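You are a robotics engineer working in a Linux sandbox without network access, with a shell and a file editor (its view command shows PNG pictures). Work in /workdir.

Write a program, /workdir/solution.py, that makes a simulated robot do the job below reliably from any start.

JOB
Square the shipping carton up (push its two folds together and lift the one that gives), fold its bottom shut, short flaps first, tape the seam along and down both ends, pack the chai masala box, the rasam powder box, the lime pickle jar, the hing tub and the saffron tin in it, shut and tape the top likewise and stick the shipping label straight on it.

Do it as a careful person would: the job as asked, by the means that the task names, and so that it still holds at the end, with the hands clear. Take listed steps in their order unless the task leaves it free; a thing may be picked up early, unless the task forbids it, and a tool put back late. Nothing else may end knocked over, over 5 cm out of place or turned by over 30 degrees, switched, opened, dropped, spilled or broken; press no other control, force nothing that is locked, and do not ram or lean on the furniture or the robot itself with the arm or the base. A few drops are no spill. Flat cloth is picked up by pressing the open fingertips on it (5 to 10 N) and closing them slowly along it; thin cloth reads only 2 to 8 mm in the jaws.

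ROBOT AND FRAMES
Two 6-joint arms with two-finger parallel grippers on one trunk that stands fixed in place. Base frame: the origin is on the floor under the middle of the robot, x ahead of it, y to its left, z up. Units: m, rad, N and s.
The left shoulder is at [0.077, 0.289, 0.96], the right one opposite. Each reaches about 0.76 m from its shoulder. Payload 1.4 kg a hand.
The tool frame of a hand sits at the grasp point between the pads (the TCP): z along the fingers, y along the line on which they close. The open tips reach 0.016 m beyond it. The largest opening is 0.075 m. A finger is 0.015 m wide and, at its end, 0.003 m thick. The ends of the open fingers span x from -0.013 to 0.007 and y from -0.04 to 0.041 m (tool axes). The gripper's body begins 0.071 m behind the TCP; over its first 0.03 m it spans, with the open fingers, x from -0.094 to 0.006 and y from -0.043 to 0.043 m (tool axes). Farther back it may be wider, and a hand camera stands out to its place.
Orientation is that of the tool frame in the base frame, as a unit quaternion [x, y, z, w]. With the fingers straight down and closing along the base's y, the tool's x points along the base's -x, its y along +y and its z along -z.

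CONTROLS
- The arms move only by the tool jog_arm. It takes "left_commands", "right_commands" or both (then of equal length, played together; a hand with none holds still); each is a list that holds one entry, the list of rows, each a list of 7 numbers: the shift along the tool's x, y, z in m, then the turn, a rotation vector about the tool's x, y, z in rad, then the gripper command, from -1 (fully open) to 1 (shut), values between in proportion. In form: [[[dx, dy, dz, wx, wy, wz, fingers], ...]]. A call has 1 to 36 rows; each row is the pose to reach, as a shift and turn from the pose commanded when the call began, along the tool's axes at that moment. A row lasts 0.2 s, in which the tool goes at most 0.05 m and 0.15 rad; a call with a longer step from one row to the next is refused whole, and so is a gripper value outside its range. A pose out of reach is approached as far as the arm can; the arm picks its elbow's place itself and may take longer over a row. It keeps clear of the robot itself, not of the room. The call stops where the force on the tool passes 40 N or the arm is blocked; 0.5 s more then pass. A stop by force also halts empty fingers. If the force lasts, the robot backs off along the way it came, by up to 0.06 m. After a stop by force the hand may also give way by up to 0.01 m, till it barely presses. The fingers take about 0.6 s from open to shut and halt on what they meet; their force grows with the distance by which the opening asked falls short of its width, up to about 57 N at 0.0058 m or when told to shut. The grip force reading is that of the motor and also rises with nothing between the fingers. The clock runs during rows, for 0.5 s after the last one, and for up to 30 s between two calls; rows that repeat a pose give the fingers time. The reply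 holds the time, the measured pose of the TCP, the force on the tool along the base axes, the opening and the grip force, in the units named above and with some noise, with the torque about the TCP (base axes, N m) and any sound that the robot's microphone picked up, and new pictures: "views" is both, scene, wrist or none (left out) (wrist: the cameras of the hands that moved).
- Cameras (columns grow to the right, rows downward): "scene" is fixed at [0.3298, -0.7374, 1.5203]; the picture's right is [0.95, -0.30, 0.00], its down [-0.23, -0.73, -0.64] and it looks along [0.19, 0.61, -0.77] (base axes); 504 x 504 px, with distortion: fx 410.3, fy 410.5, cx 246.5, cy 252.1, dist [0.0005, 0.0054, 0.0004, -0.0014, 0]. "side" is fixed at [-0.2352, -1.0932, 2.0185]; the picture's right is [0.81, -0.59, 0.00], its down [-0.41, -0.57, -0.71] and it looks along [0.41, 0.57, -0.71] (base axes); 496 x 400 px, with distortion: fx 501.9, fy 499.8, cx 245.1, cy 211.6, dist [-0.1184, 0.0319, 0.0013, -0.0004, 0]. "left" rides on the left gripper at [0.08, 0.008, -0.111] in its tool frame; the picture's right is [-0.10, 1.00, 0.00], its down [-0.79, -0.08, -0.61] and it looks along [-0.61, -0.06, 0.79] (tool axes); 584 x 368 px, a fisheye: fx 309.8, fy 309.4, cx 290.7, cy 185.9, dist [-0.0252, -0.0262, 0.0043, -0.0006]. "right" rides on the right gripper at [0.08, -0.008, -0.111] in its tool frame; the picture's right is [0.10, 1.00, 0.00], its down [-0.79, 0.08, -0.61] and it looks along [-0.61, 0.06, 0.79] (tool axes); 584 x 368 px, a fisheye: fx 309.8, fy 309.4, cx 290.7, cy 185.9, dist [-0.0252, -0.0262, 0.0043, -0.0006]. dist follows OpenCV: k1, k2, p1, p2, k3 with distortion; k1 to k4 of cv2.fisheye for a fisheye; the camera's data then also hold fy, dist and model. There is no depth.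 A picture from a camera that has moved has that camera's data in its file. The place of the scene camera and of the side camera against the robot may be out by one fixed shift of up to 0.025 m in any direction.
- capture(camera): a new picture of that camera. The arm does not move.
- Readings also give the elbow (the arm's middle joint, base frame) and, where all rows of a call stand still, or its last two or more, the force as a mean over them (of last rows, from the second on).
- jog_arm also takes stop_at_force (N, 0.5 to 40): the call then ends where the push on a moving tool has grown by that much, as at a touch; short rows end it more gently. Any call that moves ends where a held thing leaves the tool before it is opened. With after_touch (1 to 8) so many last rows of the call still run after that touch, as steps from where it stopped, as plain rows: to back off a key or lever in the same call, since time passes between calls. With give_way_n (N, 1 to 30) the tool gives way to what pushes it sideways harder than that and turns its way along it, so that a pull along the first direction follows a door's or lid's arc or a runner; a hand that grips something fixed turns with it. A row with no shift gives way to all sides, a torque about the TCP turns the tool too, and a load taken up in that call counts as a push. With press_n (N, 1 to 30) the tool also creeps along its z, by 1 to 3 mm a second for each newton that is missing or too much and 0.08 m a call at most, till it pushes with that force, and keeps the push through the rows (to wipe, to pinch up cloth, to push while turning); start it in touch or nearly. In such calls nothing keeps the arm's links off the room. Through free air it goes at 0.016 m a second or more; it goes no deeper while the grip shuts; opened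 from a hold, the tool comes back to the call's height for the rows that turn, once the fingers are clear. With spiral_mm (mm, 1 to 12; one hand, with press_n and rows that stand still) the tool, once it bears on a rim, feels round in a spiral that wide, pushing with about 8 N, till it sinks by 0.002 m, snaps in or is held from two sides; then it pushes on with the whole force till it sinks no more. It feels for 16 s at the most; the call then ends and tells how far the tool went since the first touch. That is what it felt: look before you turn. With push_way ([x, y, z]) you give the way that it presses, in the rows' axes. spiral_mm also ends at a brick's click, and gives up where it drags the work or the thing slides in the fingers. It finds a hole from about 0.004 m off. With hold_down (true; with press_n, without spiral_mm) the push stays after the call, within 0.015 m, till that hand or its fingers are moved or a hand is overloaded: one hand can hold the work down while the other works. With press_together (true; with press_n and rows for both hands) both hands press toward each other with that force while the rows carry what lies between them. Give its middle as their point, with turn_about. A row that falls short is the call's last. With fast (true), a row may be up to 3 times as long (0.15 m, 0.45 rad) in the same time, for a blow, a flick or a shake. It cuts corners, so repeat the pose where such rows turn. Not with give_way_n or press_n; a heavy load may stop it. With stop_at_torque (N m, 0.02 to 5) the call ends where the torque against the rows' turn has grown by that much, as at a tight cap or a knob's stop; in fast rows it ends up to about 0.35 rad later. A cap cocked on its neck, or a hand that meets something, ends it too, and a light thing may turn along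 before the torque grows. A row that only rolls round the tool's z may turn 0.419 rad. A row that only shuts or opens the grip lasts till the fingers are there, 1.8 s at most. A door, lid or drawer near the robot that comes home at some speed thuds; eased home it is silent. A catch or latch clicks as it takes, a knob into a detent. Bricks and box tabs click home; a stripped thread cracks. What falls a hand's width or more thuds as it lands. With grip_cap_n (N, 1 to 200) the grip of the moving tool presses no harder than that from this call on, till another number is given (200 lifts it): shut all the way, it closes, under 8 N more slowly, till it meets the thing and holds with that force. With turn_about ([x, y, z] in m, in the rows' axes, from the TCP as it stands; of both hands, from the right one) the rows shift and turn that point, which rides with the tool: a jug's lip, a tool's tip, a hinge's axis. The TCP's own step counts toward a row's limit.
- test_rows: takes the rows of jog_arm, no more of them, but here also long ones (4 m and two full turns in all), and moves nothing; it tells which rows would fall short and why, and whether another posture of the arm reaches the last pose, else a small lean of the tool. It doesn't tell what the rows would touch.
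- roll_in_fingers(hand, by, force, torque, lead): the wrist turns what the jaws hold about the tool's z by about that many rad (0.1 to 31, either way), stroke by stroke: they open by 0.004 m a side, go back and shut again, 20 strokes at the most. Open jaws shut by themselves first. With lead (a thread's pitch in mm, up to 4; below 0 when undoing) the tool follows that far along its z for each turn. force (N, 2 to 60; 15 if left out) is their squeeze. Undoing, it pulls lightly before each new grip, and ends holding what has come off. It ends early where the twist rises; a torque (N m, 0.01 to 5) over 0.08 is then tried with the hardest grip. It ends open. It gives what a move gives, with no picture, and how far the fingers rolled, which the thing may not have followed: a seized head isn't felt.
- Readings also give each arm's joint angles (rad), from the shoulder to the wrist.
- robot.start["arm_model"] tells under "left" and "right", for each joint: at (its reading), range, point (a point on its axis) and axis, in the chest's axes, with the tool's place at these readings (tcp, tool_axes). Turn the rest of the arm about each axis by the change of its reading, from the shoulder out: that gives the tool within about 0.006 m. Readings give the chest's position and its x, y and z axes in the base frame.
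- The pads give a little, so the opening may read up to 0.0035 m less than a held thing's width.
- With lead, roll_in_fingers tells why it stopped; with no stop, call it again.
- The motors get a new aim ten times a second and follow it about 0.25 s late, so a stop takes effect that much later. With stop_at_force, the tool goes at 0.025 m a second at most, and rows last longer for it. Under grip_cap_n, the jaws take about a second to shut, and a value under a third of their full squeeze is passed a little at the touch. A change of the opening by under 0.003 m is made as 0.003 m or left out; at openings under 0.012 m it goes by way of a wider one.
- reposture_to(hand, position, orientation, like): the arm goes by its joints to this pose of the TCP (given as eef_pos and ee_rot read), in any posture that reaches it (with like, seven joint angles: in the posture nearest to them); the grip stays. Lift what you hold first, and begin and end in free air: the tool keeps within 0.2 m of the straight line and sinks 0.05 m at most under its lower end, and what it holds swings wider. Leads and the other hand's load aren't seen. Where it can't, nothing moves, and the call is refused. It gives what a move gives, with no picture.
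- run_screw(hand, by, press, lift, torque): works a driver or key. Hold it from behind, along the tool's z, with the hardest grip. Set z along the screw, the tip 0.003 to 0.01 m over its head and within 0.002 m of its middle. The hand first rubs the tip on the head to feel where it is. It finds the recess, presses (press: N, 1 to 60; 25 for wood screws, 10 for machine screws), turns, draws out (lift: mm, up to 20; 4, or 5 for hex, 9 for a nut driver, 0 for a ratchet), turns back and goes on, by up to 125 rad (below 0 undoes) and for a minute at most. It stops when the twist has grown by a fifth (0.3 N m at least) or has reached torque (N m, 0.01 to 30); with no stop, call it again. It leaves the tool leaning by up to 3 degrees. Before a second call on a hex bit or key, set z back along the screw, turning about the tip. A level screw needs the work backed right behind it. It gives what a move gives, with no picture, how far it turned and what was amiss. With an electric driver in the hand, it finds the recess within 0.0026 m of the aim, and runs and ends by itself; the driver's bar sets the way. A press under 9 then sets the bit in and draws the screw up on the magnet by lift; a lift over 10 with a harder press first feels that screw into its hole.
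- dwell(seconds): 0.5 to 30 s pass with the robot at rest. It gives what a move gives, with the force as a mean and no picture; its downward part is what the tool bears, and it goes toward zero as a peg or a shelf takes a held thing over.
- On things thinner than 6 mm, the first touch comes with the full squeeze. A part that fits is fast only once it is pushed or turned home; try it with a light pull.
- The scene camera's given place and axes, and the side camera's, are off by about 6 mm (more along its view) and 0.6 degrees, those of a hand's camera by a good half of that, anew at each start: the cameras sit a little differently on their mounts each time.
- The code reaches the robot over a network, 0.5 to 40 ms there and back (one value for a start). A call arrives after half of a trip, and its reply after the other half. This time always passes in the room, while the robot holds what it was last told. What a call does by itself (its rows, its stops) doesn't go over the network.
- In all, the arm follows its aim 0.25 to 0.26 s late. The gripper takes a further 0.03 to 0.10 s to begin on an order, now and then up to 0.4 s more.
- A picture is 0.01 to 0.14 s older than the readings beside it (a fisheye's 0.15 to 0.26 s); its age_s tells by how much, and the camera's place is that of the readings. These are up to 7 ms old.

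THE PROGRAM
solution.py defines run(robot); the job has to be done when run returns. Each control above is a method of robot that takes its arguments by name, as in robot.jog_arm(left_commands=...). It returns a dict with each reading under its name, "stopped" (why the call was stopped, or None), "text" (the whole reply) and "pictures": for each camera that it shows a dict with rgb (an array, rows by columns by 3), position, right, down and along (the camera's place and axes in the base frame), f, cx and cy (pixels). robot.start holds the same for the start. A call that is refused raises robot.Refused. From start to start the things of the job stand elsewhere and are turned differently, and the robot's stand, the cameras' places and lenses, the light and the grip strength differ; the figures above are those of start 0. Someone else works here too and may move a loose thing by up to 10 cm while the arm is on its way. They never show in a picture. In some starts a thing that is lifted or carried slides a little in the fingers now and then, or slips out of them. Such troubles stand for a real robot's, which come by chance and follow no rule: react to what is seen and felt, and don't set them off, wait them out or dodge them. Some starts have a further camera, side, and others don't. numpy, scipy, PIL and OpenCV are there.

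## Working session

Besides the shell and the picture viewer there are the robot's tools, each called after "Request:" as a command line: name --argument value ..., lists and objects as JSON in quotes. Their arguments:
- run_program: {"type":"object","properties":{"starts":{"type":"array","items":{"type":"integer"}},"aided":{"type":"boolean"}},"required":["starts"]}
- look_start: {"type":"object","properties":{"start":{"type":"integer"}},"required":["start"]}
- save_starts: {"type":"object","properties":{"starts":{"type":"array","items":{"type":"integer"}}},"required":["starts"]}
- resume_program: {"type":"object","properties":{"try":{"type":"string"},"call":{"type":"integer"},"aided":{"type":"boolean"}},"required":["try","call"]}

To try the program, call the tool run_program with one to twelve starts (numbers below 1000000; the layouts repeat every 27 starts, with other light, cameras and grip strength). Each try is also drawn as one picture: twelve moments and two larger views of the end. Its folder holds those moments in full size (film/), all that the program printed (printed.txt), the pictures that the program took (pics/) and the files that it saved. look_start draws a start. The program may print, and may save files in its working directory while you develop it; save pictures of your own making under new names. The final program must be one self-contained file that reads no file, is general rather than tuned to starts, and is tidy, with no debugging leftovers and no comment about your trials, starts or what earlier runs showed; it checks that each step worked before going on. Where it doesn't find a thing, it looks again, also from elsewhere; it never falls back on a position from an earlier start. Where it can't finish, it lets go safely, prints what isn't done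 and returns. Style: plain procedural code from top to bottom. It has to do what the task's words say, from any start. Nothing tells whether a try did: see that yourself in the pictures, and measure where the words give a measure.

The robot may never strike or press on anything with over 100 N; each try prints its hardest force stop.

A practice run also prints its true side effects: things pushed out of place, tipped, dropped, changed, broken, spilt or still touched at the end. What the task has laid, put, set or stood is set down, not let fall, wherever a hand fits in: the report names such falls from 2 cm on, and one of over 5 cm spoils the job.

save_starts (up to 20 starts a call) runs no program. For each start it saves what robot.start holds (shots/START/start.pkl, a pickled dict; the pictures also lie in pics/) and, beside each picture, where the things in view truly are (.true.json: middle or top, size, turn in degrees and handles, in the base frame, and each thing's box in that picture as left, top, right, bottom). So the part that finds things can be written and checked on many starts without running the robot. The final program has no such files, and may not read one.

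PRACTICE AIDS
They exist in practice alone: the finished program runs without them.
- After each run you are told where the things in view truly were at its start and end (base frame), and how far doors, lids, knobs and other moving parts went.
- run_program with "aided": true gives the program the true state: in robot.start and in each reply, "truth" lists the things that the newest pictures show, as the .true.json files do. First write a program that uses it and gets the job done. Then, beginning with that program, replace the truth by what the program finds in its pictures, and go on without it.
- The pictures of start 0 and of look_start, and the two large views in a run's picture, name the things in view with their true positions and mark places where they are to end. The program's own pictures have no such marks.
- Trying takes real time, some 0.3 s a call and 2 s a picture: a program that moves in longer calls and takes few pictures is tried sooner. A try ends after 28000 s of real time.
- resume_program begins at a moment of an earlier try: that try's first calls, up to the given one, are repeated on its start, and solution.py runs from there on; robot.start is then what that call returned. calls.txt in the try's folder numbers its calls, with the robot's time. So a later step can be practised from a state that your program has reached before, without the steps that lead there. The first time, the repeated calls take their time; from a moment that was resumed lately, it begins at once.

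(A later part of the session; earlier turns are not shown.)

```bash
cd /workdir; cat src/erect.py src/fold.py
```

```text
from handling import *


def edge_pose(h, x, half, off, inward, along, gap=0.0, up=0.0, squeeze=0.0):
    """Shut fingertips on the table with their flat side against the left or right edge of the flat carton at x."""
    A, s = rot(Z, x[2]), SIDE[h]
    up += math.sin(deg(along)) * (0.005 if along > 0 else -0.011)
    R = A @ rot(Y, -deg(along)) @ lean(-90 * s, inward, -90 * s)
    return (*tip(placed(x, V(off, s * (half + 0.003 + gap), up)), R), 1.0, -s * squeeze * A @ Y)


def drag_plan(x, goal):
    """A way to slide the flat carton toward a goal between two fingertips: by its folds, or by its ends while it lies crosswise.

    Returns the poses as a function of the share of the way, and where the carton then lies."""
    quarter = math.copysign(math.pi / 2, x[2]) if abs(x[2]) > deg(55) else 0.0
    half, start, end = 0.134 if quarter else 0.205, V(x[0], x[1], x[2] - quarter), V(*goal, -quarter / 2)
    leans = [V(inward, along) for inward in (12, 2, 22, -10) for along in (10, 20, 0, 30, -10, 40, -20, -30)]

    def ease(h, k, off, angles):
        return merit(h, [edge_pose(h, start + (end - start) * k, half, off, *angles, gap) for gap in (0, 0.02)], ('table', 'carton'), GOODS, 0.0)
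    best = (-1, None, None)
    for off in (0, -0.05, 0.05, -0.1, 0.1):
        ends = {h: [max(leans, key=lambda a: ease(h, k, off, a)) for k in (0, 1)] for h in HANDS}
        worst = min(ease(h, k, off, a + (b - a) * k) for h, (a, b) in ends.items() for k in (0, 0.25, 0.5, 0.75, 1))
        if worst > best[0] + 0.003:
            best = (worst, off, ends)
    worst, off, ends = best
    log('   drag', x.round(3), round(worst, 3), off, ends)  # dev

    def poses(k, **kw):
        return {h: edge_pose(h, start + (end - start) * k, half, off, *(a + (b - a) * k), **kw) for h, (a, b) in ends.items()}
    return poses, end + V(0, 0, quarter)


def flat_outline(x):
    return placed(x, [(a, b, 0.02) for a in np.linspace(-0.136, 0.136, 9) for b in np.linspace(-0.205, 0.205, 13)])


def room_for(poses, points):
    """Balls that cover the left arm in some poses, and some points."""
    return np.vstack([np.column_stack([points, np.full(len(points), 0.015)])] + [np.column_stack(balls('left', reach('left', *e[:2]), 0.0)) for e in poses])


def clear_away(zone):
    """Sets aside the goods that are in or near some balls, or in those that were cleared before."""
    G.needed = np.vstack([G.needed, zone])
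    for _ in range(8):
        near = [name for name in GOODS if in_the_way(G.at[name], GOODS[name][2], 0.008)]
        if not near:
            return
        log('   in the way', near)  # dev
        if not any(park(name) for name in near + sorted(GOODS.keys() - near, key=lambda name: G.at[name][1])):
            break
    raise Trouble('the goods could not be cleared away')


def make_good(poses):
    """Two hands that slide a thing between them fall short of their poses; aims farther till they are there."""
    more = dict.fromkeys(HANDS, 0.0)
    across = unit(poses['left'][0] - poses['right'][0])
    for _ in range(3):
        short = {h: (poses[h][0] + poses[h][1] @ G.point[h] - fingertip(h)) * (1, 1, 0) for h in HANDS}
        apart = across * (across @ (short['left'] - short['right'])) / 2
        short = {h: short[h] - SIDE[h] * apart for h in HANDS}
        log('   short of', *((short[h] * 1000).round() for h in HANDS))  # dev
        if max(map(np.linalg.norm, short.values())) < 0.006:
            return
        more = {h: np.clip(more[h] + short[h], -0.03, 0.03) for h in HANDS}
        together([{h: (poses[h][0] + more[h], *poses[h][1:]) for h in HANDS}] * 2, step=0.008)


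def align(x):
    """Slides the flat carton to where it is opened; returns its place."""
    for attempt in range(6):
        x[2] = (x[2] + math.pi) % (2 * math.pi) - math.pi
        if np.abs(x[:2] - G.bench).max() < 0.015 + 0.003 * attempt and abs(x[2]) < deg(4 + attempt):
            return x
        poses, end = drag_plan(x, G.bench)
        clear_away(room_for([poses(k, gap=gap)['left'] for k, gap in ((0, 0.02), (0, 0), (0.5, 0), (1, 0))], np.vstack([flat_outline(x + (end - x) * k) for k in (0.25, 0.5, 1)])))
        travel(poses(0, gap=0.02, up=0.03), grip=1.0)
        up = 0.003 - 0.001 * attempt
        together([poses(0, gap=0.014, up=0.012)], step=0.012)
        together([poses(0, gap=0.012, up=up)], step=0.003)
        settle(*HANDS)
        together([poses(0, up=up, squeeze=squeeze) for squeeze in (0, 2, 4)], step=0.006)
        together([poses(k, up=up, squeeze=4) for k in (0.5, 1, 1)], step=0.012, turn=0.06)
        make_good(poses(1, up=up, squeeze=4))
        together([poses(1, up=up), poses(1, gap=0.012, up=0.005), poses(1, gap=0.015, up=0.04)], step=0.012)
        G.blocks['carton'] = block((*end[:2], TABLE + 0.007), end[2], (0.272, 0.41, 0.014))
        x = see_flat(end)
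    raise Trouble('the flat carton could not be slid into place')


def fold_poses(x, along):
    """Poses of both fingertips on the folds of the carton at x as a function of the walls' angle.

    tilt is that of the lower long wall, which rolls on its right corner; that corner lies at y."""
    A = rot(Z, x[2])
    first = {'left': A @ rot(Y, -deg(along)) @ lean(-90, 15, -90), 'right': A @ rot(Y, -deg(5)) @ lean(90, -8, 90)}
    last = {'left': A @ rot(Y, -deg(30)) @ lean(-90, 35, -90), 'right': A @ rot(Y, -deg(12)) @ lean(90, 27, 90)}

    def poses(angle, tilt, y, squeeze=0.0, down=0.0, gap=0.0, up=0.0):
        u, w = (V(0, math.cos(deg(a)), math.sin(deg(a))) for a in (tilt, 180 - angle + tilt))
        corner, n, k = V(0, y, 0.004), V(0, w[2], -w[1]), min(1, angle / 60)
        at = {'left': corner + LONG * u + (0.012 * w + 0.007 * n if angle > 80 else 0.003 * u - Z * 0.004),
              'right': corner + (WIDE - 0.012 * (angle > 70) + 0.003 * (1 - k)) * w - 0.007 * k * n - Z * 0.003 * (angle == 0)}
        share, push = {'left': (angle - 45) / 40, 'right': (angle - 15) / 60}, A @ unit(at['right'] - at['left']) * squeeze
        return {h: (*tip(placed(x, at[h] + V(0, SIDE[h] * gap, up)), between((X, first[h]), (X, last[h]), np.clip(share[h], 0, 1))[1]), 1.0,
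                    SIDE[h] * push - Z * down * (h == 'left')) for h in HANDS}
    return poses


def opening(x):
    """The poses for opening the carton at x that suit the left arm best, and the room that they need."""
    def some(poses):
        return [poses(*e, gap=0.015)['left'] for e in ((0, 0, -0.035), (45, 0, -0.05), (60, 0, -0.06), (75, 0, -0.07), (90, 0, -0.06), (100, 20, -0.05))]
    poses = max((fold_poses(x, along) for along in (12, 18, 24, 30, 36)), key=lambda poses: merit('left', some(poses)[:2], ('table', 'carton'), GOODS, 0.0))
    return poses, room_for(some(poses), flat_outline(x))


def crack(poses, force):
    """Pushes the two folds together and lifts the right one; returns whether it gave."""
    travel(poses(0, 0, -0.035, gap=0.015, up=0.04), grip=1.0)
    together([poses(0, 0, -0.035, gap=0.012, up=0.008)], step=0.012)
    settle(*HANDS)
    together([poses(0, 0, -0.035, gap=0.01)], step=0.002)
    together([poses(0, 0, -0.035, 0, 3, gap=0.008)] + [poses(0, 0, -0.035, squeeze, 5) for squeeze in (0, 3, 5, 8, 8)], step=0.005)
    steps = [poses(0, 0, -0.035, squeeze, 6) for squeeze in (8, *np.linspace(10, force, 8), *np.linspace(force, 14, 4))]
    for s in steps:
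        s['right'] = (s['right'][0] + Z * 0.034, *s['right'][1:3], s['right'][3] - Z)
    together(steps, step=0.006)
    apart = np.linalg.norm(fingertip('left') - fingertip('right'))
    log('   crack', force, round(apart, 3), *((fingertip(h)[2] - TABLE).round(3) for h in HANDS))  # dev
    return apart > 0.37 and fingertip('right')[2] > TABLE + 0.02


def bend_open(poses):
    """Raises the walls and bends them well past square, since they spring back."""
    together([poses(20, 0, -0.035, 12, 5), poses(30, 0, -0.04, 11, 5), poses(45, 0, -0.05, 9, 4), poses(60, 0, -0.06, 7, 4), poses(75, 0, -0.07, 4, 2)], step=0.012)
    log('   75', round(np.linalg.norm(fingertip('left') - fingertip('right')), 3), *((lag(h) * 1000).round() for h in HANDS))  # dev
    over = [(85, 5, -0.06), (100, 20, -0.05), (110, 30, -0.04), (120, 38, -0.02), (135, 50, 0), (150, 62, 0.02)]
    together([poses(*e, 3) for e in over], step=0.012)
    log('   150', round(np.linalg.norm(fingertip('left') - fingertip('right')), 3), *((lag(h) * 1000).round() for h in HANDS))  # dev
    dwell(1)
    together([poses(*e) for e in (over[4], over[3], over[1], (90, 0, -0.06))], step=0.012)
    go({'left': [(aim('left')[0] + V(0, 0.03, 0.03), aim('left')[1])], 'right': [(aim('right')[0] + V(0, -0.11, 0.04), aim('right')[1])]})


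def note_lying(x):
    G.lying = x
    G.blocks['carton'] = block((*x[:2], TABLE + WIDE / 2 * math.cos(x[3])), x[2], (0.272, LONG - WIDE * math.sin(x[3]), WIDE * math.cos(x[3]) + 0.004))


def square_up():
    """Opens the flat carton to a tube that lies on a long wall."""
    x = see_flat(G.flat)
    for attempt in range(4):
        x = align(x)
        poses, zone = opening(x)
        clear_away(zone)
        if crack(poses, 29 + 2 * attempt):
            bend_open(poses)
        else:
            together([poses(0, 0, -0.035, gap=0.01, up=0.03), poses(0, 0, -0.035, gap=0.015, up=0.06)])
        guess = V(*placed(x, V(0, 0.035, 0))[:2], x[2], deg(-18))
        note_lying(guess)
        seen, sure = see_lying(guess)
        note_lying(seen)
        if sure > 0.9 and seen[3] > deg(-35):
            return
        x = see_flat(x)
    raise Trouble('the carton would not open')


def pinched(h):
    """Whether a hand's shut fingers hold card or paper."""
    return G.r[h + '_width'] > 0.0012 or G.r[h + '_grasp_force'] > 1.12 * G.empty[h]


def raise_poses(x, goal):
    """The right hand's poses for standing the lying carton on its top flaps: it takes the upper bottom flap and draws the far edge toward a goal."""
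    pivot, high = placed(x, V(0.133, WIDE / 2 * math.sin(x[3]), 0.005)), WIDE * math.cos(x[3]) - 0.002

    def at(k, tilt, wrist, bend=None, lower=0.0, off=0.0, grip=1.0):
        A = rot(Z, x[2] * (1 - k))
        hinge = pivot + (goal - pivot) * k + A @ rot(Y, deg(tilt)) @ V(-0.183, 0, high) - Z * lower
        B, F = A @ rot(Y, deg(90 - wrist)), A @ rot(Y, deg(90 - wrist if bend is None else bend))
        return tip(hinge - F @ X * FLAP + (B @ V(0.028, 0, off) if grip > 0.65 else (B + F) @ X * 0.014), B @ rot(Z, deg(-10)) @ lean(0, 90, -90), grip)
    p, R, _ = at(0, 0, 55, 0, 0, 0.012)
    reach = [(p - rot(Z, x[2]) @ X * 0.06, R, -1.0), (p, R, -1.0)]
    pinch = [(*at(0, 0, 55, 21, 0, 0.01)[:2], 0.2), at(0, 0, 55, grip=0.7)] + [at(0, 0, 55)] * 3
    drag = [at(k, tilt, 55 - 10 * k, None, 0.004 * k) for k, tilt in ((0.1, 4), (0.3, 12), (0.5, 21), (0.75, 32), (1, 42))]
    over = [at(1, tilt, 45 - 17 * (tilt - 42) / 48, tilt + 2, 0.008, 0, grip) for tilt, grip in ((48, 0.6), (55, 0.4), (62, 0.2), (70, 0), (80, -0.2), (88, -0.4))]
    p, R, _ = over[-1]
    return reach, pinch, drag, over + [(p + V(-0.01, 0, 0.025), R, -0.8), (p + V(-0.03, 0, 0.05), R, -0.8)]


def stand_up():
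    """Stands the lying carton up, bottom flaps on top."""
    for _ in range(3):
        goal = V(max(0.335, G.table[0] + 0.012), G.work[1] - 0.055, TABLE)
        reach, pinch, drag, over = raise_poses(G.lying, goal)
        travel({'right': reach[0]}, grip=-1.0)
        go({'right': reach[1:]}, step=0.02)
        go({'right': pinch}, step=0.008)
        log('   pinch', G.r['right_width'], G.r['right_grasp_force'])  # dev
        if pinched('right'):
            go({'right': drag}, step=0.015)
            go({'right': over}, step=0.012)
            set_box(c=V(goal[0] + 0.135, goal[1] + 0.03), psi=0.0, skew=deg(-20), legs=True, left=0, right=0, far=-5, near=0)
            see_box(*HANDS, free=('skew',))
            if G.box.sure > 0.9:
                return
            for name in panels(G.box.c, 0, 0, G.box.flaps, True):
                del G.blocks[name]
        else:
            go({'right': reach[::-1]}, step=0.02)
        x, sure = see_lying(G.lying)
        note_lying(x)
        if sure < 0.85:
            break
    raise Trouble('the carton could not be stood up')
from erect import *

# The edge of the hand's body that is farthest from the fingers' axis, in the tool's frame.
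BAR = V(-0.104, 0, -0.063)


def spot(box, v, u, z):
    """A point by the middle of a carton's rim: v across, u along it to the left, z up."""
    return box[0] + rot(Z, box[1]) @ V(v, u, z)


def flap_pose(box, name, tilt, off, bend, ahead=0.0, grip=1.0, down=0.0, skew=0.0, deep=0.055):
    """Fingers astride an upper flap, off from its middle toward the hand; the flap is bent inward, and the hand by some degrees more."""
    hinge, n, _ = sides(*box, skew)[name]
    axis = np.cross(n, Z)
    way = axis * np.sign(axis @ rot(Z, box[1]) @ (X if name in HANDS else -Y))
    R = rot(axis, deg(bend + ahead)) @ lean(math.degrees(math.atan2(way[1], way[0])), tilt)
    return (*tip(hinge - way * off + rot(axis, deg(bend)) @ Z * deep, R), grip, -Z * down)


def pinch_flap(h, name, tilt, off, ahead=0.0, wide=-0.6, free=()):
    """Takes an upper flap between the fingers; returns the carton's place."""
    for _ in range(3):
        box, bend = (G.box.c, G.box.psi), G.box.flaps[name]

        def at(share, grip, **kw):
            return flap_pose(box, name, tilt, off, bend, ahead * share, grip, skew=G.box.skew, **kw)
        travel({h: at(1, wide, deep=0.115)}, grip=wide)
        go({h: [at(1, wide), at(0.7, 0.2), at(0.3, 0.7), at(0, 1.0), at(0, 1.0)]}, step=0.012, turn=0.08)
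        if G.r[h + '_grasp_force'] < 30:
            fingers(h, 0.7)
            fingers(h, 1.0)
        log('   pinch', name, G.r[h + '_width'], G.r[h + '_grasp_force'], (lag(h) * 1000).round())  # dev
        if pinched(h) and G.r[h + '_width'] < 0.006:
            return box
        go({h: [at(0, wide), at(1, wide, deep=0.115)]}, step=0.015)
        see_box(h, free=(*free, name))
    raise Trouble(f'the {name} flap could not be taken')


def crease_short():
    """Bends the short flaps of the loose tube one by one; held down by them, it is pulled square and to its place."""
    for name, ahead, tilt in (('right', 0, 28), ('left', 15, 30)):
        c, _ = pinch_flap('right', name, tilt, 0.0, ahead, -1.0, ('skew',))
        box, skew = (V(*G.work, c[2]), 0.0), G.box.skew

        def at(bend, ahead, share, **kw):
            return flap_pose(box, name, tilt, 0.0, bend, ahead, skew=skew * share, **kw)
        go({'right': [at(0, 0, 1, down=-1), at(0, 0, 1, down=3), at(5, 10, 0.8, down=5), at(20, 14, 0.4, down=6), at(35, 14, 0, down=6), at(45, 14, 0, down=6),
                      at(25, 0, 0, down=1), at(22, 0, 0, grip=0.0), at(22, 0, 0, grip=0.0, deep=0.125)]}, step=0.01, turn=0.08)
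        set_box(c=box[0], psi=0.0, skew=0.0, **{name: 25})
        see_box(*HANDS, free=('skew', name))


def short_pose(h, box, bend, torque=0.0, gap=0.0):
    """Shut fingertips that push a short flap inward."""
    A, s, a = rot(Z, box[1]), SIDE[h], deg(bend)
    n, up = V(0, s * math.cos(a), math.sin(a)), V(0, -s * math.sin(a), math.cos(a))
    R = A @ (lean(-90, 52) @ rot(X, deg(-8)) if h == 'left' else rot(Y, deg(-4)) @ lean(90, 42, 180))
    return (*tip(spot(box, *(V(0.007, s * LONG / 2, -CARD) + up * 0.057 + n * (0.006 + gap))), R), 1.0, -A @ n * torque / 0.057)


def bar_pose(box, up, u, v, tilt, down=0.0, back=2):
    """The right hand upside down, so that the edge of its body bears on flaps like a bar; at a tilt of 41 the fingertips are as low."""
    R = rot(Z, box[1]) @ rot(Y, deg(-back)) @ lean(90, tilt, 180)
    return spot(box, v, u, up) - R @ BAR, R, 1.0, -Z * down


def fold_short():
    """Folds both short flaps at once; in the end the right hand lies across them."""
    box, first = (G.box.c, G.box.psi), min(G.box.flaps[h] for h in HANDS)

    def at(*a, **kw):
        return {h: short_pose(h, box, *a, **kw) for h in HANDS}

    def bar(up, u, down=0.0):
        return bar_pose(box, up, u, -0.022, 42, down, 5)
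    torque = 0.25 if first < 15 else 0.15
    travel(at(first, gap=0.04), grip=1.0)
    together([at(first), at(first + 7, torque * 0.6), at(first + 17, torque), at(first + 30, torque), *(at(bend, 0.16) for bend in (60, 75, 90, 100) if bend > first + 30)], step=0.012)
    log('   short', *((lag(h) * 1000).round() for h in HANDS))  # dev
    go({'right': [at(80, 0.05)['right'], at(60)['right'], at(45, gap=0.02)['right'], bar(0.085, -0.19), bar(0.072, -0.08)]}, step=0.02)
    G.point['right'] = BAR
    settle('right')
    go({'right': [bar(0.047, -0.077), bar(0.025, -0.069, 1.5), bar(0.005, -0.064, 2.5), bar(-0.007, -0.063, 3)]}, step=0.008)
    log('   bar', (lag('right') * 1000).round())  # dev
    G.point['right'] = (BAR + Z * 0.016) / 2
    together([{'left': e['left'], 'right': bar(-0.007, -0.063, down)} for e, down in ((at(92, 0.1), 3.5), (at(80), 4.5), (at(60, gap=0.02), 4.5))], step=0.012)
    log('   bridge', (lag('right') * 1000).round())  # dev
    set_box(left=90, right=90)
    see_box('left')


def hold_pose(box, up, down=0.0, v=0.0):
    """The left hand's open fingertips, one on each long flap."""
    return (*tip(spot(box, v, 0.085, up), rot(Z, box[1]) @ lean(-90, 54)), -1.0, -Z * down)


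def leave_flap():
    p, R = aim('left')
    go({'left': [(p, R, 0.65, 0 * Z), (p, R), (p, R), (p + rot(Z, G.box.psi) @ V(0, 0.06, 0.012), R)]}, step=0.012)


def fold_far():
    """Bends the far flap over the short ones, which it then keeps down, and lets the right hand press it flat."""
    held = box = pinch_flap('left', 'far', 70, 0.09)

    def far(bend, ahead, down):
        return flap_pose(held, 'far', 70, 0.09, bend, ahead, down=down)

    def bar(up, v, down=0.0):
        return bar_pose(box, up, -0.085, v, 54, down)
    go({'left': [far(0, 0, 4), far(5, 6, 6), far(20, 8, 6), far(40, 5, 5)]}, step=0.01, turn=0.08)
    log('   far 40', (lag('left') * 1000).round())  # dev
    go({'right': [bar_pose(box, 0.03, -0.063, -0.022, 42, 0, 5), bar_pose(box, 0.085, -0.075, -0.022, 46, 0, 5)]}, step=0.012)
    G.point['right'] = BAR
    go({'left': [far(55, 2, 4), far(64, 0, 4)], 'right': [bar(0.085, 0), bar(0.07, 0.05)]}, step=0.01, turn=0.08)
    set_box(far=64)
    box = see_box(close=('right',))
    go({'right': [bar(0.055, 0.061)]}, step=0.012)
    settle('right')
    go({'right': [bar(0.035, 0.061, 1), bar(0.028, 0.06, 3)]}, step=0.012)
    leave_flap()
    go({'right': [bar(0.012, 0.057, 5), bar(0.002, 0.056, 7), bar(0.002, 0.056, 10), bar(0.002, 0.056, 13)]}, step=0.008)
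    log('   far shut', (lag('right') * 1000).round())  # dev
    set_box(far=90)
    see_box('left', close=('right',))


def fold_near():
    """Creases the near flap and sweeps it flat; in the end the left hand holds both long flaps down."""
    box = pinch_flap('left', 'near', 78, 0.09)

    def near(bend, ahead, down):
        return flap_pose(box, 'near', 78, 0.09, bend, ahead, down=down)

    def sweeping(bend, down):
        return hold_pose(box, 0.003 + 0.055 * math.cos(deg(bend)), down, 0.055 * math.sin(deg(bend)) - 0.05)
    go({'left': [near(5, 6, 3), near(20, 8, 4), near(50, 5, 4), near(64, 0, 4), near(40, 0, 0)]}, step=0.01, turn=0.08)
    leave_flap()
    set_box(near=35)
    travel({'left': hold_pose(box, 0.11, 0, -0.042)}, grip=-1.0)
    go({'left': [sweeping(*e) for e in ((10, 0), (30, 0), (45, 1), (60, 2), (75, 3), (90, 4), (90, 8), (90, 12))]}, step=0.01)
    log('   held', (lag('left') * 1000).round())  # dev
    p, R = aim('right')
    go({'right': [(p, R, 1.0, -Z * 5), (p + Z * 0.01, R, 1.0, 0 * Z), (p + Z * 0.08, R)]}, step=0.012)
    unload('right')
    set_box(near=90)
    see_box('right')
    if lag('left')[2] > 0.008:
        raise Trouble('the long flaps are not down')
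```

```bash
cd /workdir; cat src/seal.py src/harness.py; cat src/head.txt
```

```text
from fold import *


def roller_pose(box, u, z, pitch, along=0.0, down=0.0, v=0.0):
    """The right hand's pose with the gun's roller over the seam, nose down by some degrees, and its push."""
    A = rot(Z, box[1])
    R = A @ rot(X, deg(pitch)) @ np.column_stack([-Y, Z, -X])
    return spot(box, v + 0.005, u, z) + R @ (G.grasp[0] - ROLLER), R @ G.grasp[1], 1.0, A @ V(0, along, -down)


def roller_at(box):
    """Where the roller is by the arm's readings: across, along and above the carton."""
    return (fingertip('right') - box[0]) @ rot(Z, box[1])


def rips(ways, **kw):
    """Moves the hands slowly; returns whether tape was heard to come off the roll."""
    G.heard = ''
    go(ways, **{'step': 0.008, 'turn': 0.08, **kw})
    return 'rip' in G.heard


def tack():
    """Tapes the right half of the seam while the left hand holds the long flaps down."""
    box = (G.box.c, G.box.psi)
    for v in (0, 0.012, -0.012, 0.024, -0.024):
        def at(u, z, *push):
            return roller_pose(box, u, z, 85, *push, v=v - 0.005)
        travel({'right': at(-0.1, 0.05)}, pace=0.08)
        settle('right')
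        G.spy.gun('tack')  # dev
        stuck = rips({'right': [at(-0.1, 0.016), at(-0.1, 0.014, 0, 5), at(-0.1, 0.014, 0, 10), at(-0.1, 0.014, 0, 10), at(-0.085, 0.014, 2, 10)]})
        G.spy.gun('tack pressed')  # dev
        stuck = stuck and rips({'right': [at(-0.01, 0.014, 2, 10)]})
        u = -0.01 if stuck else -0.085
        go({'right': [at(u, 0.014, 0, 4), at(u, 0.02), at(u - 0.01, 0.06), at(-0.1, 0.09), at(-0.17, 0.06)]}, step=0.02)
        if stuck:
            go({'left': [hold_pose(box, 0.002, 5), hold_pose(box, 0.004), hold_pose(box, 0.06)]}, step=0.015)
            see_box('left', free=('far', 'near'))
            if min(G.box.flaps['far'], G.box.flaps['near']) < 70:
                raise Trouble('the tape did not hold the flaps')
            set_box(far=90, near=90)
            return v
    raise Trouble('the tape would not stick')


def end_pose(box, v=0.0, gap=0.0, push=0.0, up=0.0):
    """The left hand's shut fingertips on the left end wall."""
    A = rot(Z, box[1])
    return (*tip(spot(box, v, LONG / 2 + 0.005 + gap, up - 0.032), A @ lean(-90, 45, -90)), 1.0, -A @ Y * push)


def gun_clamp(box, off, gap=0.0, push=0.0, up=0.0):
    """The shut carton between the left fingertips and the gun's roller, which are off its middle so as to turn it."""
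    return {'left': end_pose(box, off, gap, push, up), 'right': roller_pose(box, -0.134 - gap, up - 0.04, 85, push, v=-off)}


def finger_clamp(box, off, gap=0.0, push=0.0, up=0.0):
    """The open carton between both hands' fingertips."""
    return {h: clamp_pose(h, spot(box, SIDE[h] * off, 0, up - 0.045), box[1], 85, gap, push) for h in HANDS}


def taping_turn(x):
    """The carton's turn at which the gun reaches both its ends, by how far out it stands."""
    return deg(46 + 200 * (x - 0.43))


def slide_box(clamp, turn=lambda x: 0.0):
    """Slides the carton to the work place and turns it."""
    for attempt in range(4):
        c, psi, goal = G.box.c, G.box.psi, turn(G.work[0])
        if np.abs(c[:2] - G.work).max() < 0.015 + 0.008 * attempt * (2 - G.box.legs) and abs(psi - turn(c[0])) < deg(4 + attempt):
            return
        off = -0.008 * np.sign(goal - psi) * (abs(goal - psi) > deg(8))

        def at(k, *a):
            return clamp((c + (V(*G.work, c[2]) - c) * k, psi + (goal - psi) * k), off, *a)
        travel(at(0, 0.03), grip=1.0, pace=0.08)
        together([at(0), at(0, 0, 2), at(0, 0, 3.5)], step=0.008)
        together([at(k, 0, 3.5) for k in (0.2, 0.4, 0.6, 0.8, 1, 1)], step=0.012, turn=0.07)
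        make_good(at(1, 0, 3.5))
        together([at(1), at(1, 0.025), at(1, 0.03, 0, 0.05)], step=0.015)
        set_box(c=G.work, psi=goal)
        see_box(*(h for h in HANDS if not G.load[h]))


def brace_pose(box, gap=0.0, down=0.0, along=0.0):
    """The left hand astride the far edge, with one pad on the top."""
    R = rot(Z, box[1]) @ lean(-135, 42, -90)
    return spot(box, 0.058, 0.02, 0.002 + gap) - R @ V(0, -0.0375, 0.016), R, -1.0, rot(Z, box[1]) @ V(0, along, -down)


def strip(v):
    """One strip of tape up the right end, along the seam and down the left end, while the left hand holds the carton. Returns whether it is down."""
    box = (G.box.c, G.box.psi)

    def at(*a):
        return roller_pose(box, *a, v=v)

    def leg(s, start, end, pitch, v):
        """Rolls over an end wall, farther to the side each time till the tape sticks."""
        for side in v + V(0, 0.012, -0.012, 0.024, -0.024):
            def wall(u, z, push):
                return {'right': roller_pose(box, s * u, z, pitch, -s * push, v=side), 'left': brace_pose(box, 0, 18, s * push * 0.35)}
            together([wall(0.143, start, 0)], step=0.012)
            G.heard = ''
            together([wall(0.134, start, push) for push in (1, 3.5, 6, 8, 8)] + [wall(0.134, end, 8)] * 2, step=0.006)
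            G.spy.gun('leg')  # dev
            firm = s * roller_at(box)[1] > 0.105
            together([wall(0.134, end, 4), wall(0.136, end, 0), wall(0.144, end, 0)], step=0.008)
            if 'rip' in G.heard or not firm:
                return firm
        return False

    def along():
        go({'right': [at(-0.142, 0.033, 76)]}, step=0.012)
        settle('right', tol=0.004)
        go({'right': [at(-0.098, 0.033, 75), at(-0.094, 0.014, 74), at(-0.094, 0.014, 74, 0, 5), at(-0.094, 0.014, 74, 0, 9)]}, step=0.008)
        for stretch in (((-0.07, 72), (0, 65)), ((0.055, 54), (0.116, 42))):
            G.spy.gun('top')  # dev
            if roller_at(box)[2] < 0.002 or not rips({'right': [at(u, 0.014, pitch, 1, 9) for u, pitch in stretch]}):
                return False
        go({'right': [at(0.116, 0.014, 42, 0, 4), at(0.118, 0.022, 40), at(0.147, 0.022, 40)]}, step=0.008)
        settle('right', tol=0.004)
        return True
    travel({'left': brace_pose(box, 0.03)}, grip=-1.0)
    settle('left')
    G.point['left'] = V(0, -0.0375, 0.016)
    go({'left': [brace_pose(box, 0.002)] + [brace_pose(box, 0, down) for down in (6, 12, 18, 18)]}, step=0.01)
    travel({'right': at(-0.155, -0.036, 84)}, pace=0.08)
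    settle('right')
    G.spy.gun('strip')  # dev
    laid = leg(-1, -0.036, -0.005, 84, v + 0.003) and along() and leg(1, -0.012, -0.038, 40, v - 0.004)
    u = roller_at(box)[1]
    u, pitch = u + 0.012 * np.sign(u), np.interp(u, (-0.14, 0.14), (80, 48))
    go({'right': [(*aim('right'), 1.0, 0 * Z), at(u, max(-0.03, roller_at(box)[2] + 0.01), pitch), at(u, 0.09, max(70, pitch))]}, step=0.015)
    go({'left': [brace_pose(box, 0, 12), brace_pose(box, 0, 6), brace_pose(box), brace_pose(box, 0.04)]}, step=0.02)
    unload('left')
    travel({'left': LOOKOUT['left']})
    go({'right': [at(min(u, 0), 0.07, 70), at(-0.15, 0.06, 70)]}, step=0.025)
    log('   laid', laid)  # dev
    see_box('left')
    return laid


def seal():
    """Tapes the seam that is on top; for that the carton is turned so that the gun reaches both ends."""
    def work():
        fetch_gun()
        if not tacked:
            tacked.append(tack())
        if not any(laid):
            slide_box(gun_clamp, taping_turn)
            laid.append(strip(tacked[0]))
        if any(laid) and G.box.legs:
            slide_box(gun_clamp)
        lay_gun(G.rack)
    tacked, laid = [], []
    for _ in range(3):
        with_gun(work)
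        if any(laid):
            return
    raise Trouble('the tape is not down all along')


def clamp_pose(h, p, psi, turn, gap=0.0, squeeze=0.0):
    """Shut fingertips on an end wall, on an axis through p that the carton can swing round; the hand is turned about that axis."""
    A, s = rot(Z, psi), SIDE[h]
    R = A @ rot(Y, deg(turn - (60 if h == 'left' else 75))) @ lean(-90 * s, *((55 - turn / 8, 0) if h == 'left' else (45, 180)))
    return (*tip(p + A @ Y * s * (0.128 + gap), R), 1.0, -s * squeeze * A @ Y)


def flip():
    """Turns the carton over: held off its middle, it swings round as it is lifted, and is set down on its taped bottom."""
    def at(p, psi, *a):
        return {h: clamp_pose(h, p, psi, *a) for h in HANDS}

    def over(dx, z, *a):
        return at(V(G.work[0] + dx, G.work[1], TABLE + z), 0.0, *a)
    box = see_box(*HANDS)
    p = spot(box, -0.012, 0, -RIM - 0.036)
    travel(at(p, box[1], 0, 0.026), grip=1.0)
    settle(*HANDS)
    together([at(p, box[1], 0, 0, squeeze) for squeeze in (0, 2, 5, 10, 10)], step=0.008)
    together([over(0, 0.14, 0, 0, 10)] + [over(0, 0.175, 0, 0, 10)] * 6 + [over(0, 0.175, 45, 0, 10)] * 2 + [over(0, 0.175, 85, 0, 10)] * 3, step=0.008)
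    together([over(0, 0.13, 85, 0, 10), over(0.02, 0.11, 85, 0, 10), over(0.02, 0.085, 85, 0, 10)], step=0.008)
    together([over(0.02, 0.085, 85, 0, 5), over(0.02, 0.085, 85), over(0.02, 0.1, 85, 0.03)], step=0.008)
    set_box(c=G.work - (0.02, 0), psi=0.0, skew=0.0, legs=False, **dict.fromkeys(SIDES, 0))
    see_box(*HANDS)
    if G.box.sure < 0.9:
        raise Trouble('the carton did not come to stand on its bottom')
    slide_box(finger_clamp)
import pickle, glob, time, os, traceback
def wrap(a,per=360): return (a+per/2)%per-per/2
class Spy:
    """Development harness: wraps the robot, logs to log.txt, keeps the truth apart from the program."""
    def __init__(s,robot,n=0):
        s.robot,s.n,s.T,s.seen,s.t,s.watch,s.fr,s.last=robot,n,{},{},0,False,None,''; s.loud=s.pics=False; s.Refused=robot.Refused; s.f=open('log.txt','a'); s.start=s.take(robot.start); s.k=n
    def take(s,r):
        r=dict(r); t=r.pop('truth',None) or []
        for x in (t.get('things',t) if isinstance(t,dict) else t): s.T[x['name']]=x; s.seen[x['name']]=s.n
        s.t=r.get('t',s.t); return r
    def say(s,*a):
        s.f.write(f'[{s.n} {s.t:.0f}s] '+' '.join(f'{x:.4g}' if isinstance(x,float) else str(x) for x in a)+'\n'); s.f.flush()
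    def __getattr__(s,name):
        fn=getattr(s.robot,name)
        def call(**kw):
            if s.pics and name=='jog_arm' and 'views' not in kw: kw['views']='scene'
            r=fn(**kw); s.n+=1
            r=s.take(r)
            known=('stops so far','t:','left_','right_','chest','left joints','right joints')
            extra=[l for l in r['text'].split('\n') if l.strip() and not l.startswith(known)] if name!='capture' else []
            if extra or r.get('stopped'): s.say('   >>',' | '.join(extra)[:130],*((r['left_force'],r['right_force']) if r.get('stopped') else ()))
            if s.watch and name=='jog_arm':
                st=s.state()
                if st!=s.last or s.loud: s.say('     ~',st,*((r['left_force'],r['right_force']) if s.loud else ()))
                s.last=st
            return r
        return call
    def fresh(s,n,age=6): return s.T.get(n) if s.n-s.seen.get(n,-99)<=age else None
    def state(s,age=0):
        C='shipping carton'; out=[f"{n[16:].replace(' flap','').replace(' bottom','B').replace(' top','T').replace(' wall','W')}={t['now']:.0f}" for n,t in sorted(s.T.items()) if 'now' in t and s.fresh(n,age) and ('wall' in n and 'left' in n and abs(t['now']-90)>2.5 or 'flap' in n and abs(t['now'])>2.5 and abs(t['now']-90)>.6)]
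        t=s.fresh(C,age)
        return ' '.join(out)+(f" {t['centre']} yaw {t['yaw']:.0f}"+(f" tilt {t['tilt']}" if t['tilt']!=90 else '') if t else '')
    def true_flat(s):
        b,l=s.T['shipping carton back wall'],s.T['shipping carton left wall']
        u=unit((V(*l['centre'])-V(*b['centre']))*V(1,1,0)); c=V(*b['centre'])+u*0.085
        return V(c[0],c[1],math.atan2(u[1],u[0])-math.pi/2)
    def framed(s,flat):
        try: s.fr=(s.true_flat(),V(*flat)); s.say('frame off',((s.fr[1]-s.fr[0])[:2]*1e3).round(),round(wrap(math.degrees(s.fr[1][2]-s.fr[0][2])),1))
        except KeyError: s.fr=(np.zeros(3),np.zeros(3))
    def to(s,p,yaw=0):
        tf,fl=s.fr; d=deg(wrap(math.degrees(fl[2]-tf[2])))
        return V(*(fl[:2]+(rot(Z,d)@V(p[0]-tf[0],p[1]-tf[1],0))[:2]),p[2] if len(p)>2 else 0),yaw+math.degrees(d)
    def thing(s,name):
        t=s.fresh({'gun':'red tape gun','label':'shipping label'}.get(name,name),12)
        if not t: return
        p,y=s.to(t['centre'],t['yaw']); x=G.at[name]
        s.say('     err',name,((x[:2]-p[:2])*1e3).round(),'' if name in GOODS and GOODS[name][3] else round(wrap(math.degrees(x[2])-y-(90 if name=='label' else 0),360 if name in('gun','label') else 180)),'tilt',t['tilt'])
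    def keep(s,kind,cams,**d):
        pickle.dump(dict(d,cams=[slim(c) for c in cams],cast=G.cast,level=G.level,T={k:v for k,v in s.T.items() if s.fresh(k)},fr=s.fr),open(f'd_{kind}_{s.n:03d}.pkl','wb'))
    def true_box(s):
        w={k:s.fresh('shipping carton'+k) for k in (' left wall',' right wall','',' back wall')}; P={k:s.to(t['centre'])[0] for k,t in w.items() if t}
        c=(P[' left wall']+P[' right wall'])/2 if ' left wall' in P and ' right wall' in P else (P['']+P[' back wall'])/2 if '' in P and ' back wall' in P else None
        t=w[''] or w[' back wall']
        return c,(wrap(s.to(t['centre'],t['yaw'])[1]+90,180) if t else None)
    def box(s,cams,best,free):
        n=best[0]; c,psi=s.true_box() if s.T else (None,None)
        s.say('   box',n['c'][:2].round(3),round(math.degrees(n['psi'])),*(f"{k}={math.degrees(n[k]) if k=='skew' else n[k]:.0f}" for k in free),f'{best[1]:.2f}/{best[2]:.2f}',
              'err',c is not None and ((n['c']-c)[:2]*1e3).round(),psi is not None and round(math.degrees(n['psi'])-psi),'|',s.state(6).split(' [')[0])
        s.keep('box',cams,best=best,free=free)
    def lying(s,cams,x,pure,cover):
        c,_=s.true_box() if s.T else (None,None)
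        s.say('   lying',x[:2].round(3),np.degrees(x[2:]).round(),f'{pure:.2f}/{cover:.2f}','err',c is not None and ((x[:2]-c[:2])*1e3).round(),'|',s.state(6)); s.keep('lying',cams,x=x)
    def flat(s,cams,x,pure,cover):
        try: t=s.true_flat(); p,y=s.to(t,math.degrees(t[2])); e=(((x-p)[:2]*1e3).round(),round(wrap(math.degrees(x[2])-y)))
        except KeyError: e=''
        s.say('   flat',x[:2].round(3),round(math.degrees(x[2])),f'{pure:.2f}/{cover:.2f}','err',*e)
    def gun(s,tag):
        if not s.T: return
        if not s.fresh('red tape gun',0): snap('scene')
        t=s.fresh('red tape gun',0)
        if not t: return
        p,R=pose('right'); Rg=R@G.grasp[1].T; o=p-Rg@G.grasp[0]; A=rot(Z,G.box.psi)
        s.say('     gun',tag,'true-model vuz',(A.T@(s.to(t['centre'])[0]-o)*1e3).round(),'tilt',t['tilt'],round(math.degrees(math.acos(Rg[2,2]))),'roller',(A.T@(fingertip('right')-G.box.c)*1e3).round())
def slim(cam): return {k:v for k,v in cam.items() if k in('p','R','f','c','k','fish','rgb','name','arms')}
def ckpt(name):
    d={k:v for k,v in G.__dict__.items() if k not in('robot','say','spy')}; d['_spy']={k:getattr(G.spy,k) for k in ('n','T','seen','fr')}
    pickle.dump(d,open(f'ck_{name}.pkl','wb')); log('== ckpt',name,'call',G.spy.n,time.strftime('%H:%M:%S'),f'cpu {time.process_time():.0f}')
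def devrun(robot,last=99,src=None,first=0,watch=(),pics=(),loud=False,ck=None,exp=None):
    spy=Spy(robot); spy.loud=loud
    if src:
        d=pickle.load(open(glob.glob(f'/workdir/runs/{src}/ck_{ck or first}.pkl')[0],'rb')); spy.__dict__.update(d.pop('_spy')); G.__dict__.update(d); G.robot=spy
    else: begin(spy)
    G.say,G.spy=spy.say,spy
    try:
        if exp: spy.watch=bool(watch); exp()
        for i,(name,step) in enumerate(STEPS):
            if first<=i<=last:
                log('==',i,name); spy.watch=i in watch; spy.pics=i in pics; step(); ckpt(i+1)
    except Trouble as e: log('TROUBLE',e)
    except Exception: log('CRASH',traceback.format_exc())
def state(tag,box=None):
    box=box or (G.box.c,G.box.psi); A=rot(Z,box[1]); c,psi=G.spy.true_box()
    log('  ',tag,*(f"{h[0]} at {((fingertip(h)-box[0])@A*1e3).round()} F {(V(*G.r[h+'_force'])@A).round()}" for h in HANDS),'box',c is not None and ((c-box[0])@A*1e3)[:2].round(),psi is not None and round(psi-math.degrees(box[1]),1),G.spy.T['shipping carton']['tilt'])
"""Sets up, packs, tapes and labels a shipping carton."""
```

```bash
cd /workdir; grep -v "! eased" runs/094_start10/log.txt | cut -c1-200 | head -120; cat runs/094_start10/printed.txt | tail -20
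```

```text
[0 0s] == 0 clearing the table
[10 34s] calibrated [ 0.441  -0.2663 -0.1258] 0.9396 [9, 9] {'left': 35.9, 'right': 34.5}
[10 34s] frame off [-9.  2.] 0.4
[24 51s]    found gun [ 0.572  -0.5657 -0.0333] 0.96 0.88
[24 51s]      err gun [-2.  2.] 0 tilt 0
[24 51s]    found hing tub [0.34   0.1371 0.    ] 0.99 0.78
[24 51s]      err hing tub [ 7. -4.]  tilt 0
[24 51s]    found saffron tin [0.5956 0.1845 0.    ] 0.96 0.64
[24 51s]      err saffron tin [ 6. -6.]  tilt 0
[24 51s]    found lime pickle jar [0.3654 0.0534 0.    ] 0.95 0.94
[24 51s]      err lime pickle jar [ 4. -3.]  tilt 0
[24 51s]    found chai masala box [ 0.3015 -0.0403  1.4304] 0.93 0.64
[24 51s]      err chai masala box [ 2. -2.] 2 tilt 0
[24 51s]    found rasam powder box [0.3654 0.2942 2.5726] 0.93 0.77
[24 51s]      err rasam powder box [ 8. -4.] 0 tilt 0
[24 51s]    found label [0.5192 0.0541 0.1995] 0.8 0.69
[24 51s]      err label [ 6. -5.] -1 tilt 0
[24 51s]    clear 0.0238 0.01059
[24 51s]    places [ 0.42 -0.28] [ 0.41 -0.15] [ 0.43   -0.65    0.4363] [ 0.28   0.356 -0.838]
[30 59s]    gun at hover [-0.    -0.001 -0.009] 0.9694 0.8798
[30 59s]      err gun [-2.  1.] -1 tilt 0
[34 64s]    gripped gun 0.0219 51.5
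[42 76s]      err gun [-3.  1.] -1 tilt 0
[42 76s]    in the way ['chai masala box']
[48 82s]    found chai masala box [0.2992 0.0071 1.897 ] 0.83 0.42
[56 94s]    found chai masala box [ 0.3015 -0.0405  1.367 ] 0.93 0.62
[62 100s]    found chai masala box [0.297  0.0003 2.035 ] 0.88 0.44
[70 112s]    found chai masala box [ 0.3021 -0.0397  1.3654] 0.93 0.62
[76 118s]    found chai masala box [ 0.2937 -0.0218  0.8561] 0.89 0.45
[76 118s]      err chai masala box [-6. 17.] -31 tilt 0
[82 123s]    found chai masala box [ 0.3038 -0.043   1.4777] 0.98 0.63
[90 134s]    found chai masala box [ 0.3021 -0.0401  1.3555] 0.93 0.61
[96 140s]    found chai masala box [ 0.3022 -0.0422  1.4239] 0.97 0.59
[96 140s]      err chai masala box [ 3. -4.] 1 tilt 0
[101 146s]    gripped chai masala box 0.0547 0.056
[108 157s]    put chai masala box 0.0547 [ 1.  4. -0.]
[110 159s] == ckpt 1 call 110 14:58:32 cpu 10
[110 159s] == 1 squaring the carton up
[115 164s]    flat [ 0.44  -0.266] -7 0.98/0.99 err [-1.  0.] 0
[115 164s]    drag [ 0.44  -0.266 -0.128] 0.025 0 {'left': [array([-10.,  30.]), array([12., 20.])], 'right': [array([12., 10.]), array([12., 10.])]}
[122 178s]    short of [-12.  -4.  -0.] [ 5. -4.  0.]
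[123 179s]    short of [-3.  0. -0.] [-2.  0.  0.]
[129 186s]    flat [ 0.42  -0.278] 1 0.98/0.99 err [-2. -0.] 0
[129 186s]    in the way ['lime pickle jar']
[135 191s]    found lime pickle jar [0.3652 0.0542 0.    ] 0.98 0.71
[135 191s]      err lime pickle jar [ 4. -2.]  tilt 0
[140 197s]    gripped lime pickle jar 0.0513 0.052
[147 208s]    put lime pickle jar 0.0513 [-4. -1.  1.]
[156 228s]    crack 29 0.397 0.004 0.039
[157 232s]    75 0.313 [ 3. -6.  7.] [1. 8. 0.]
[158 237s]    150 0.127 [  2. -10. -10.] [1. 5. 6.]
[166 249s]    lying [ 0.412 -0.204] [ -3. -86.] 0.99/0.99 err [-2.  3.] | leftW=4 [0.428, -0.124, 0.742] yaw -93 tilt 0
[170 249s]    flat [ 0.412 -0.207] -2 0.99/0.98 err [-2. -1.] 0
[170 249s]    drag [ 0.412 -0.207 -0.039] 0.025 0 {'left': [array([12., 40.]), array([12., 20.])], 'right': [array([12., 10.]), array([12., 10.])]}
[177 262s]    >> stopped in row 3 (left hand): the force on the tool passed its limit at 40 N (the readings are from after the stop); the commanded [2.4, -2.8, 0.9] [4.3, -3.5, -1.4]
[178 264s]    short of [ 2. -9. -0.] [ 7. -9.  0.]
[179 265s]    short of [ 2. -2. -0.] [ 1. -2.  0.]
[185 272s]    flat [ 0.421 -0.276] -2 0.98/0.98 err [-2. -1.] 0
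[192 287s]    crack 31 0.395 0.005 0.048
[193 291s]    75 0.309 [-2. -4.  5.] [-5. 17.  3.]
[194 296s]    150 0.122 [-9. -6. -3.] [-2. 15. 11.]
[202 308s]    lying [ 0.406 -0.201] [ -6. -87.] 0.99/0.99 err [-1.  3.] | leftW=3 [0.426, -0.121, 0.742] yaw -96 tilt 0
[206 308s]    flat [ 0.405 -0.204] -6 0.99/0.99 err [-3. -2.] 0
[206 308s]    drag [ 0.405 -0.204 -0.103] 0.025 0 {'left': [array([12., 40.]), array([12., 20.])], 'right': [array([12., 10.]), array([12., 10.])]}
[213 322s]    short of [-4. -9. -0.] [ 7. -9.  0.]
[214 323s]    short of [ 2. -2. -0.] [ 1. -2.  0.]
[220 330s]    flat [ 0.419 -0.274] -1 0.98/0.99 err [-3. -1.] 0
[227 345s]    >> stopped in row 16 (left hand): the force on the tool passed its limit at 40 N (the readings are from after the stop); the commande [-0.1, 2.3, -0.1] [0.7, -3.9, 1.9]
[228 347s]    crack 33 0.395 0.005 0.03
[229 351s]    75 0.301 [-5. -9.  6.] [-5. 17. -4.]
[230 357s]    150 0.121 [ -5. -10.   1.] [-6. 14.  8.]
[238 368s]    lying [ 0.403 -0.201] [ -5. -86.] 0.99/0.99 err [-1.  3.] | leftW=3 [0.421, -0.121, 0.742] yaw -95 tilt 0
[242 368s]    flat [ 0.402 -0.203] -5 0.99/0.99 err [-2. -0.] 0
[242 368s]    drag [ 0.402 -0.203 -0.079] 0.025 0 {'left': [array([12., 40.]), array([12., 20.])], 'right': [array([12., 10.]), array([12., 10.])]}
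[249 382s]    short of [ -0. -13.  -0.] [ 22. -13.   0.]
[250 384s]    short of [-3. -2. -0.] [ 3. -2.  0.]
[256 390s]    flat [ 0.4   -0.197] -6 0.98/0.98 err [-2.  0.] 0
[256 390s]    drag [ 0.4   -0.197 -0.107] 0.025 0 {'left': [array([12., 40.]), array([12., 20.])], 'right': [array([12., 10.]), array([12., 10.])]}
[263 404s]    short of [-14. -27.  -0.] [ 20. -27.   0.]
[264 405s]    short of [ 5. -2. -0.] [-1. -2.  0.]
[270 412s]    flat [ 0.417 -0.274] 0 0.98/0.99 err [-3.  0.] 0
[277 428s]    crack 35 0.238 0.038 0.024
[283 433s]    lying [ 0.414 -0.315] [  4. -88.] 0.99/0.98 err [-2.  2.] | leftW=2 [0.421, -0.235, 0.742] yaw -87 tilt 0
[287 433s]    flat [ 0.413 -0.316] 4 0.98/0.98 err [-3.  0.] 1
[287 433s] TROUBLE the carton would not open
```

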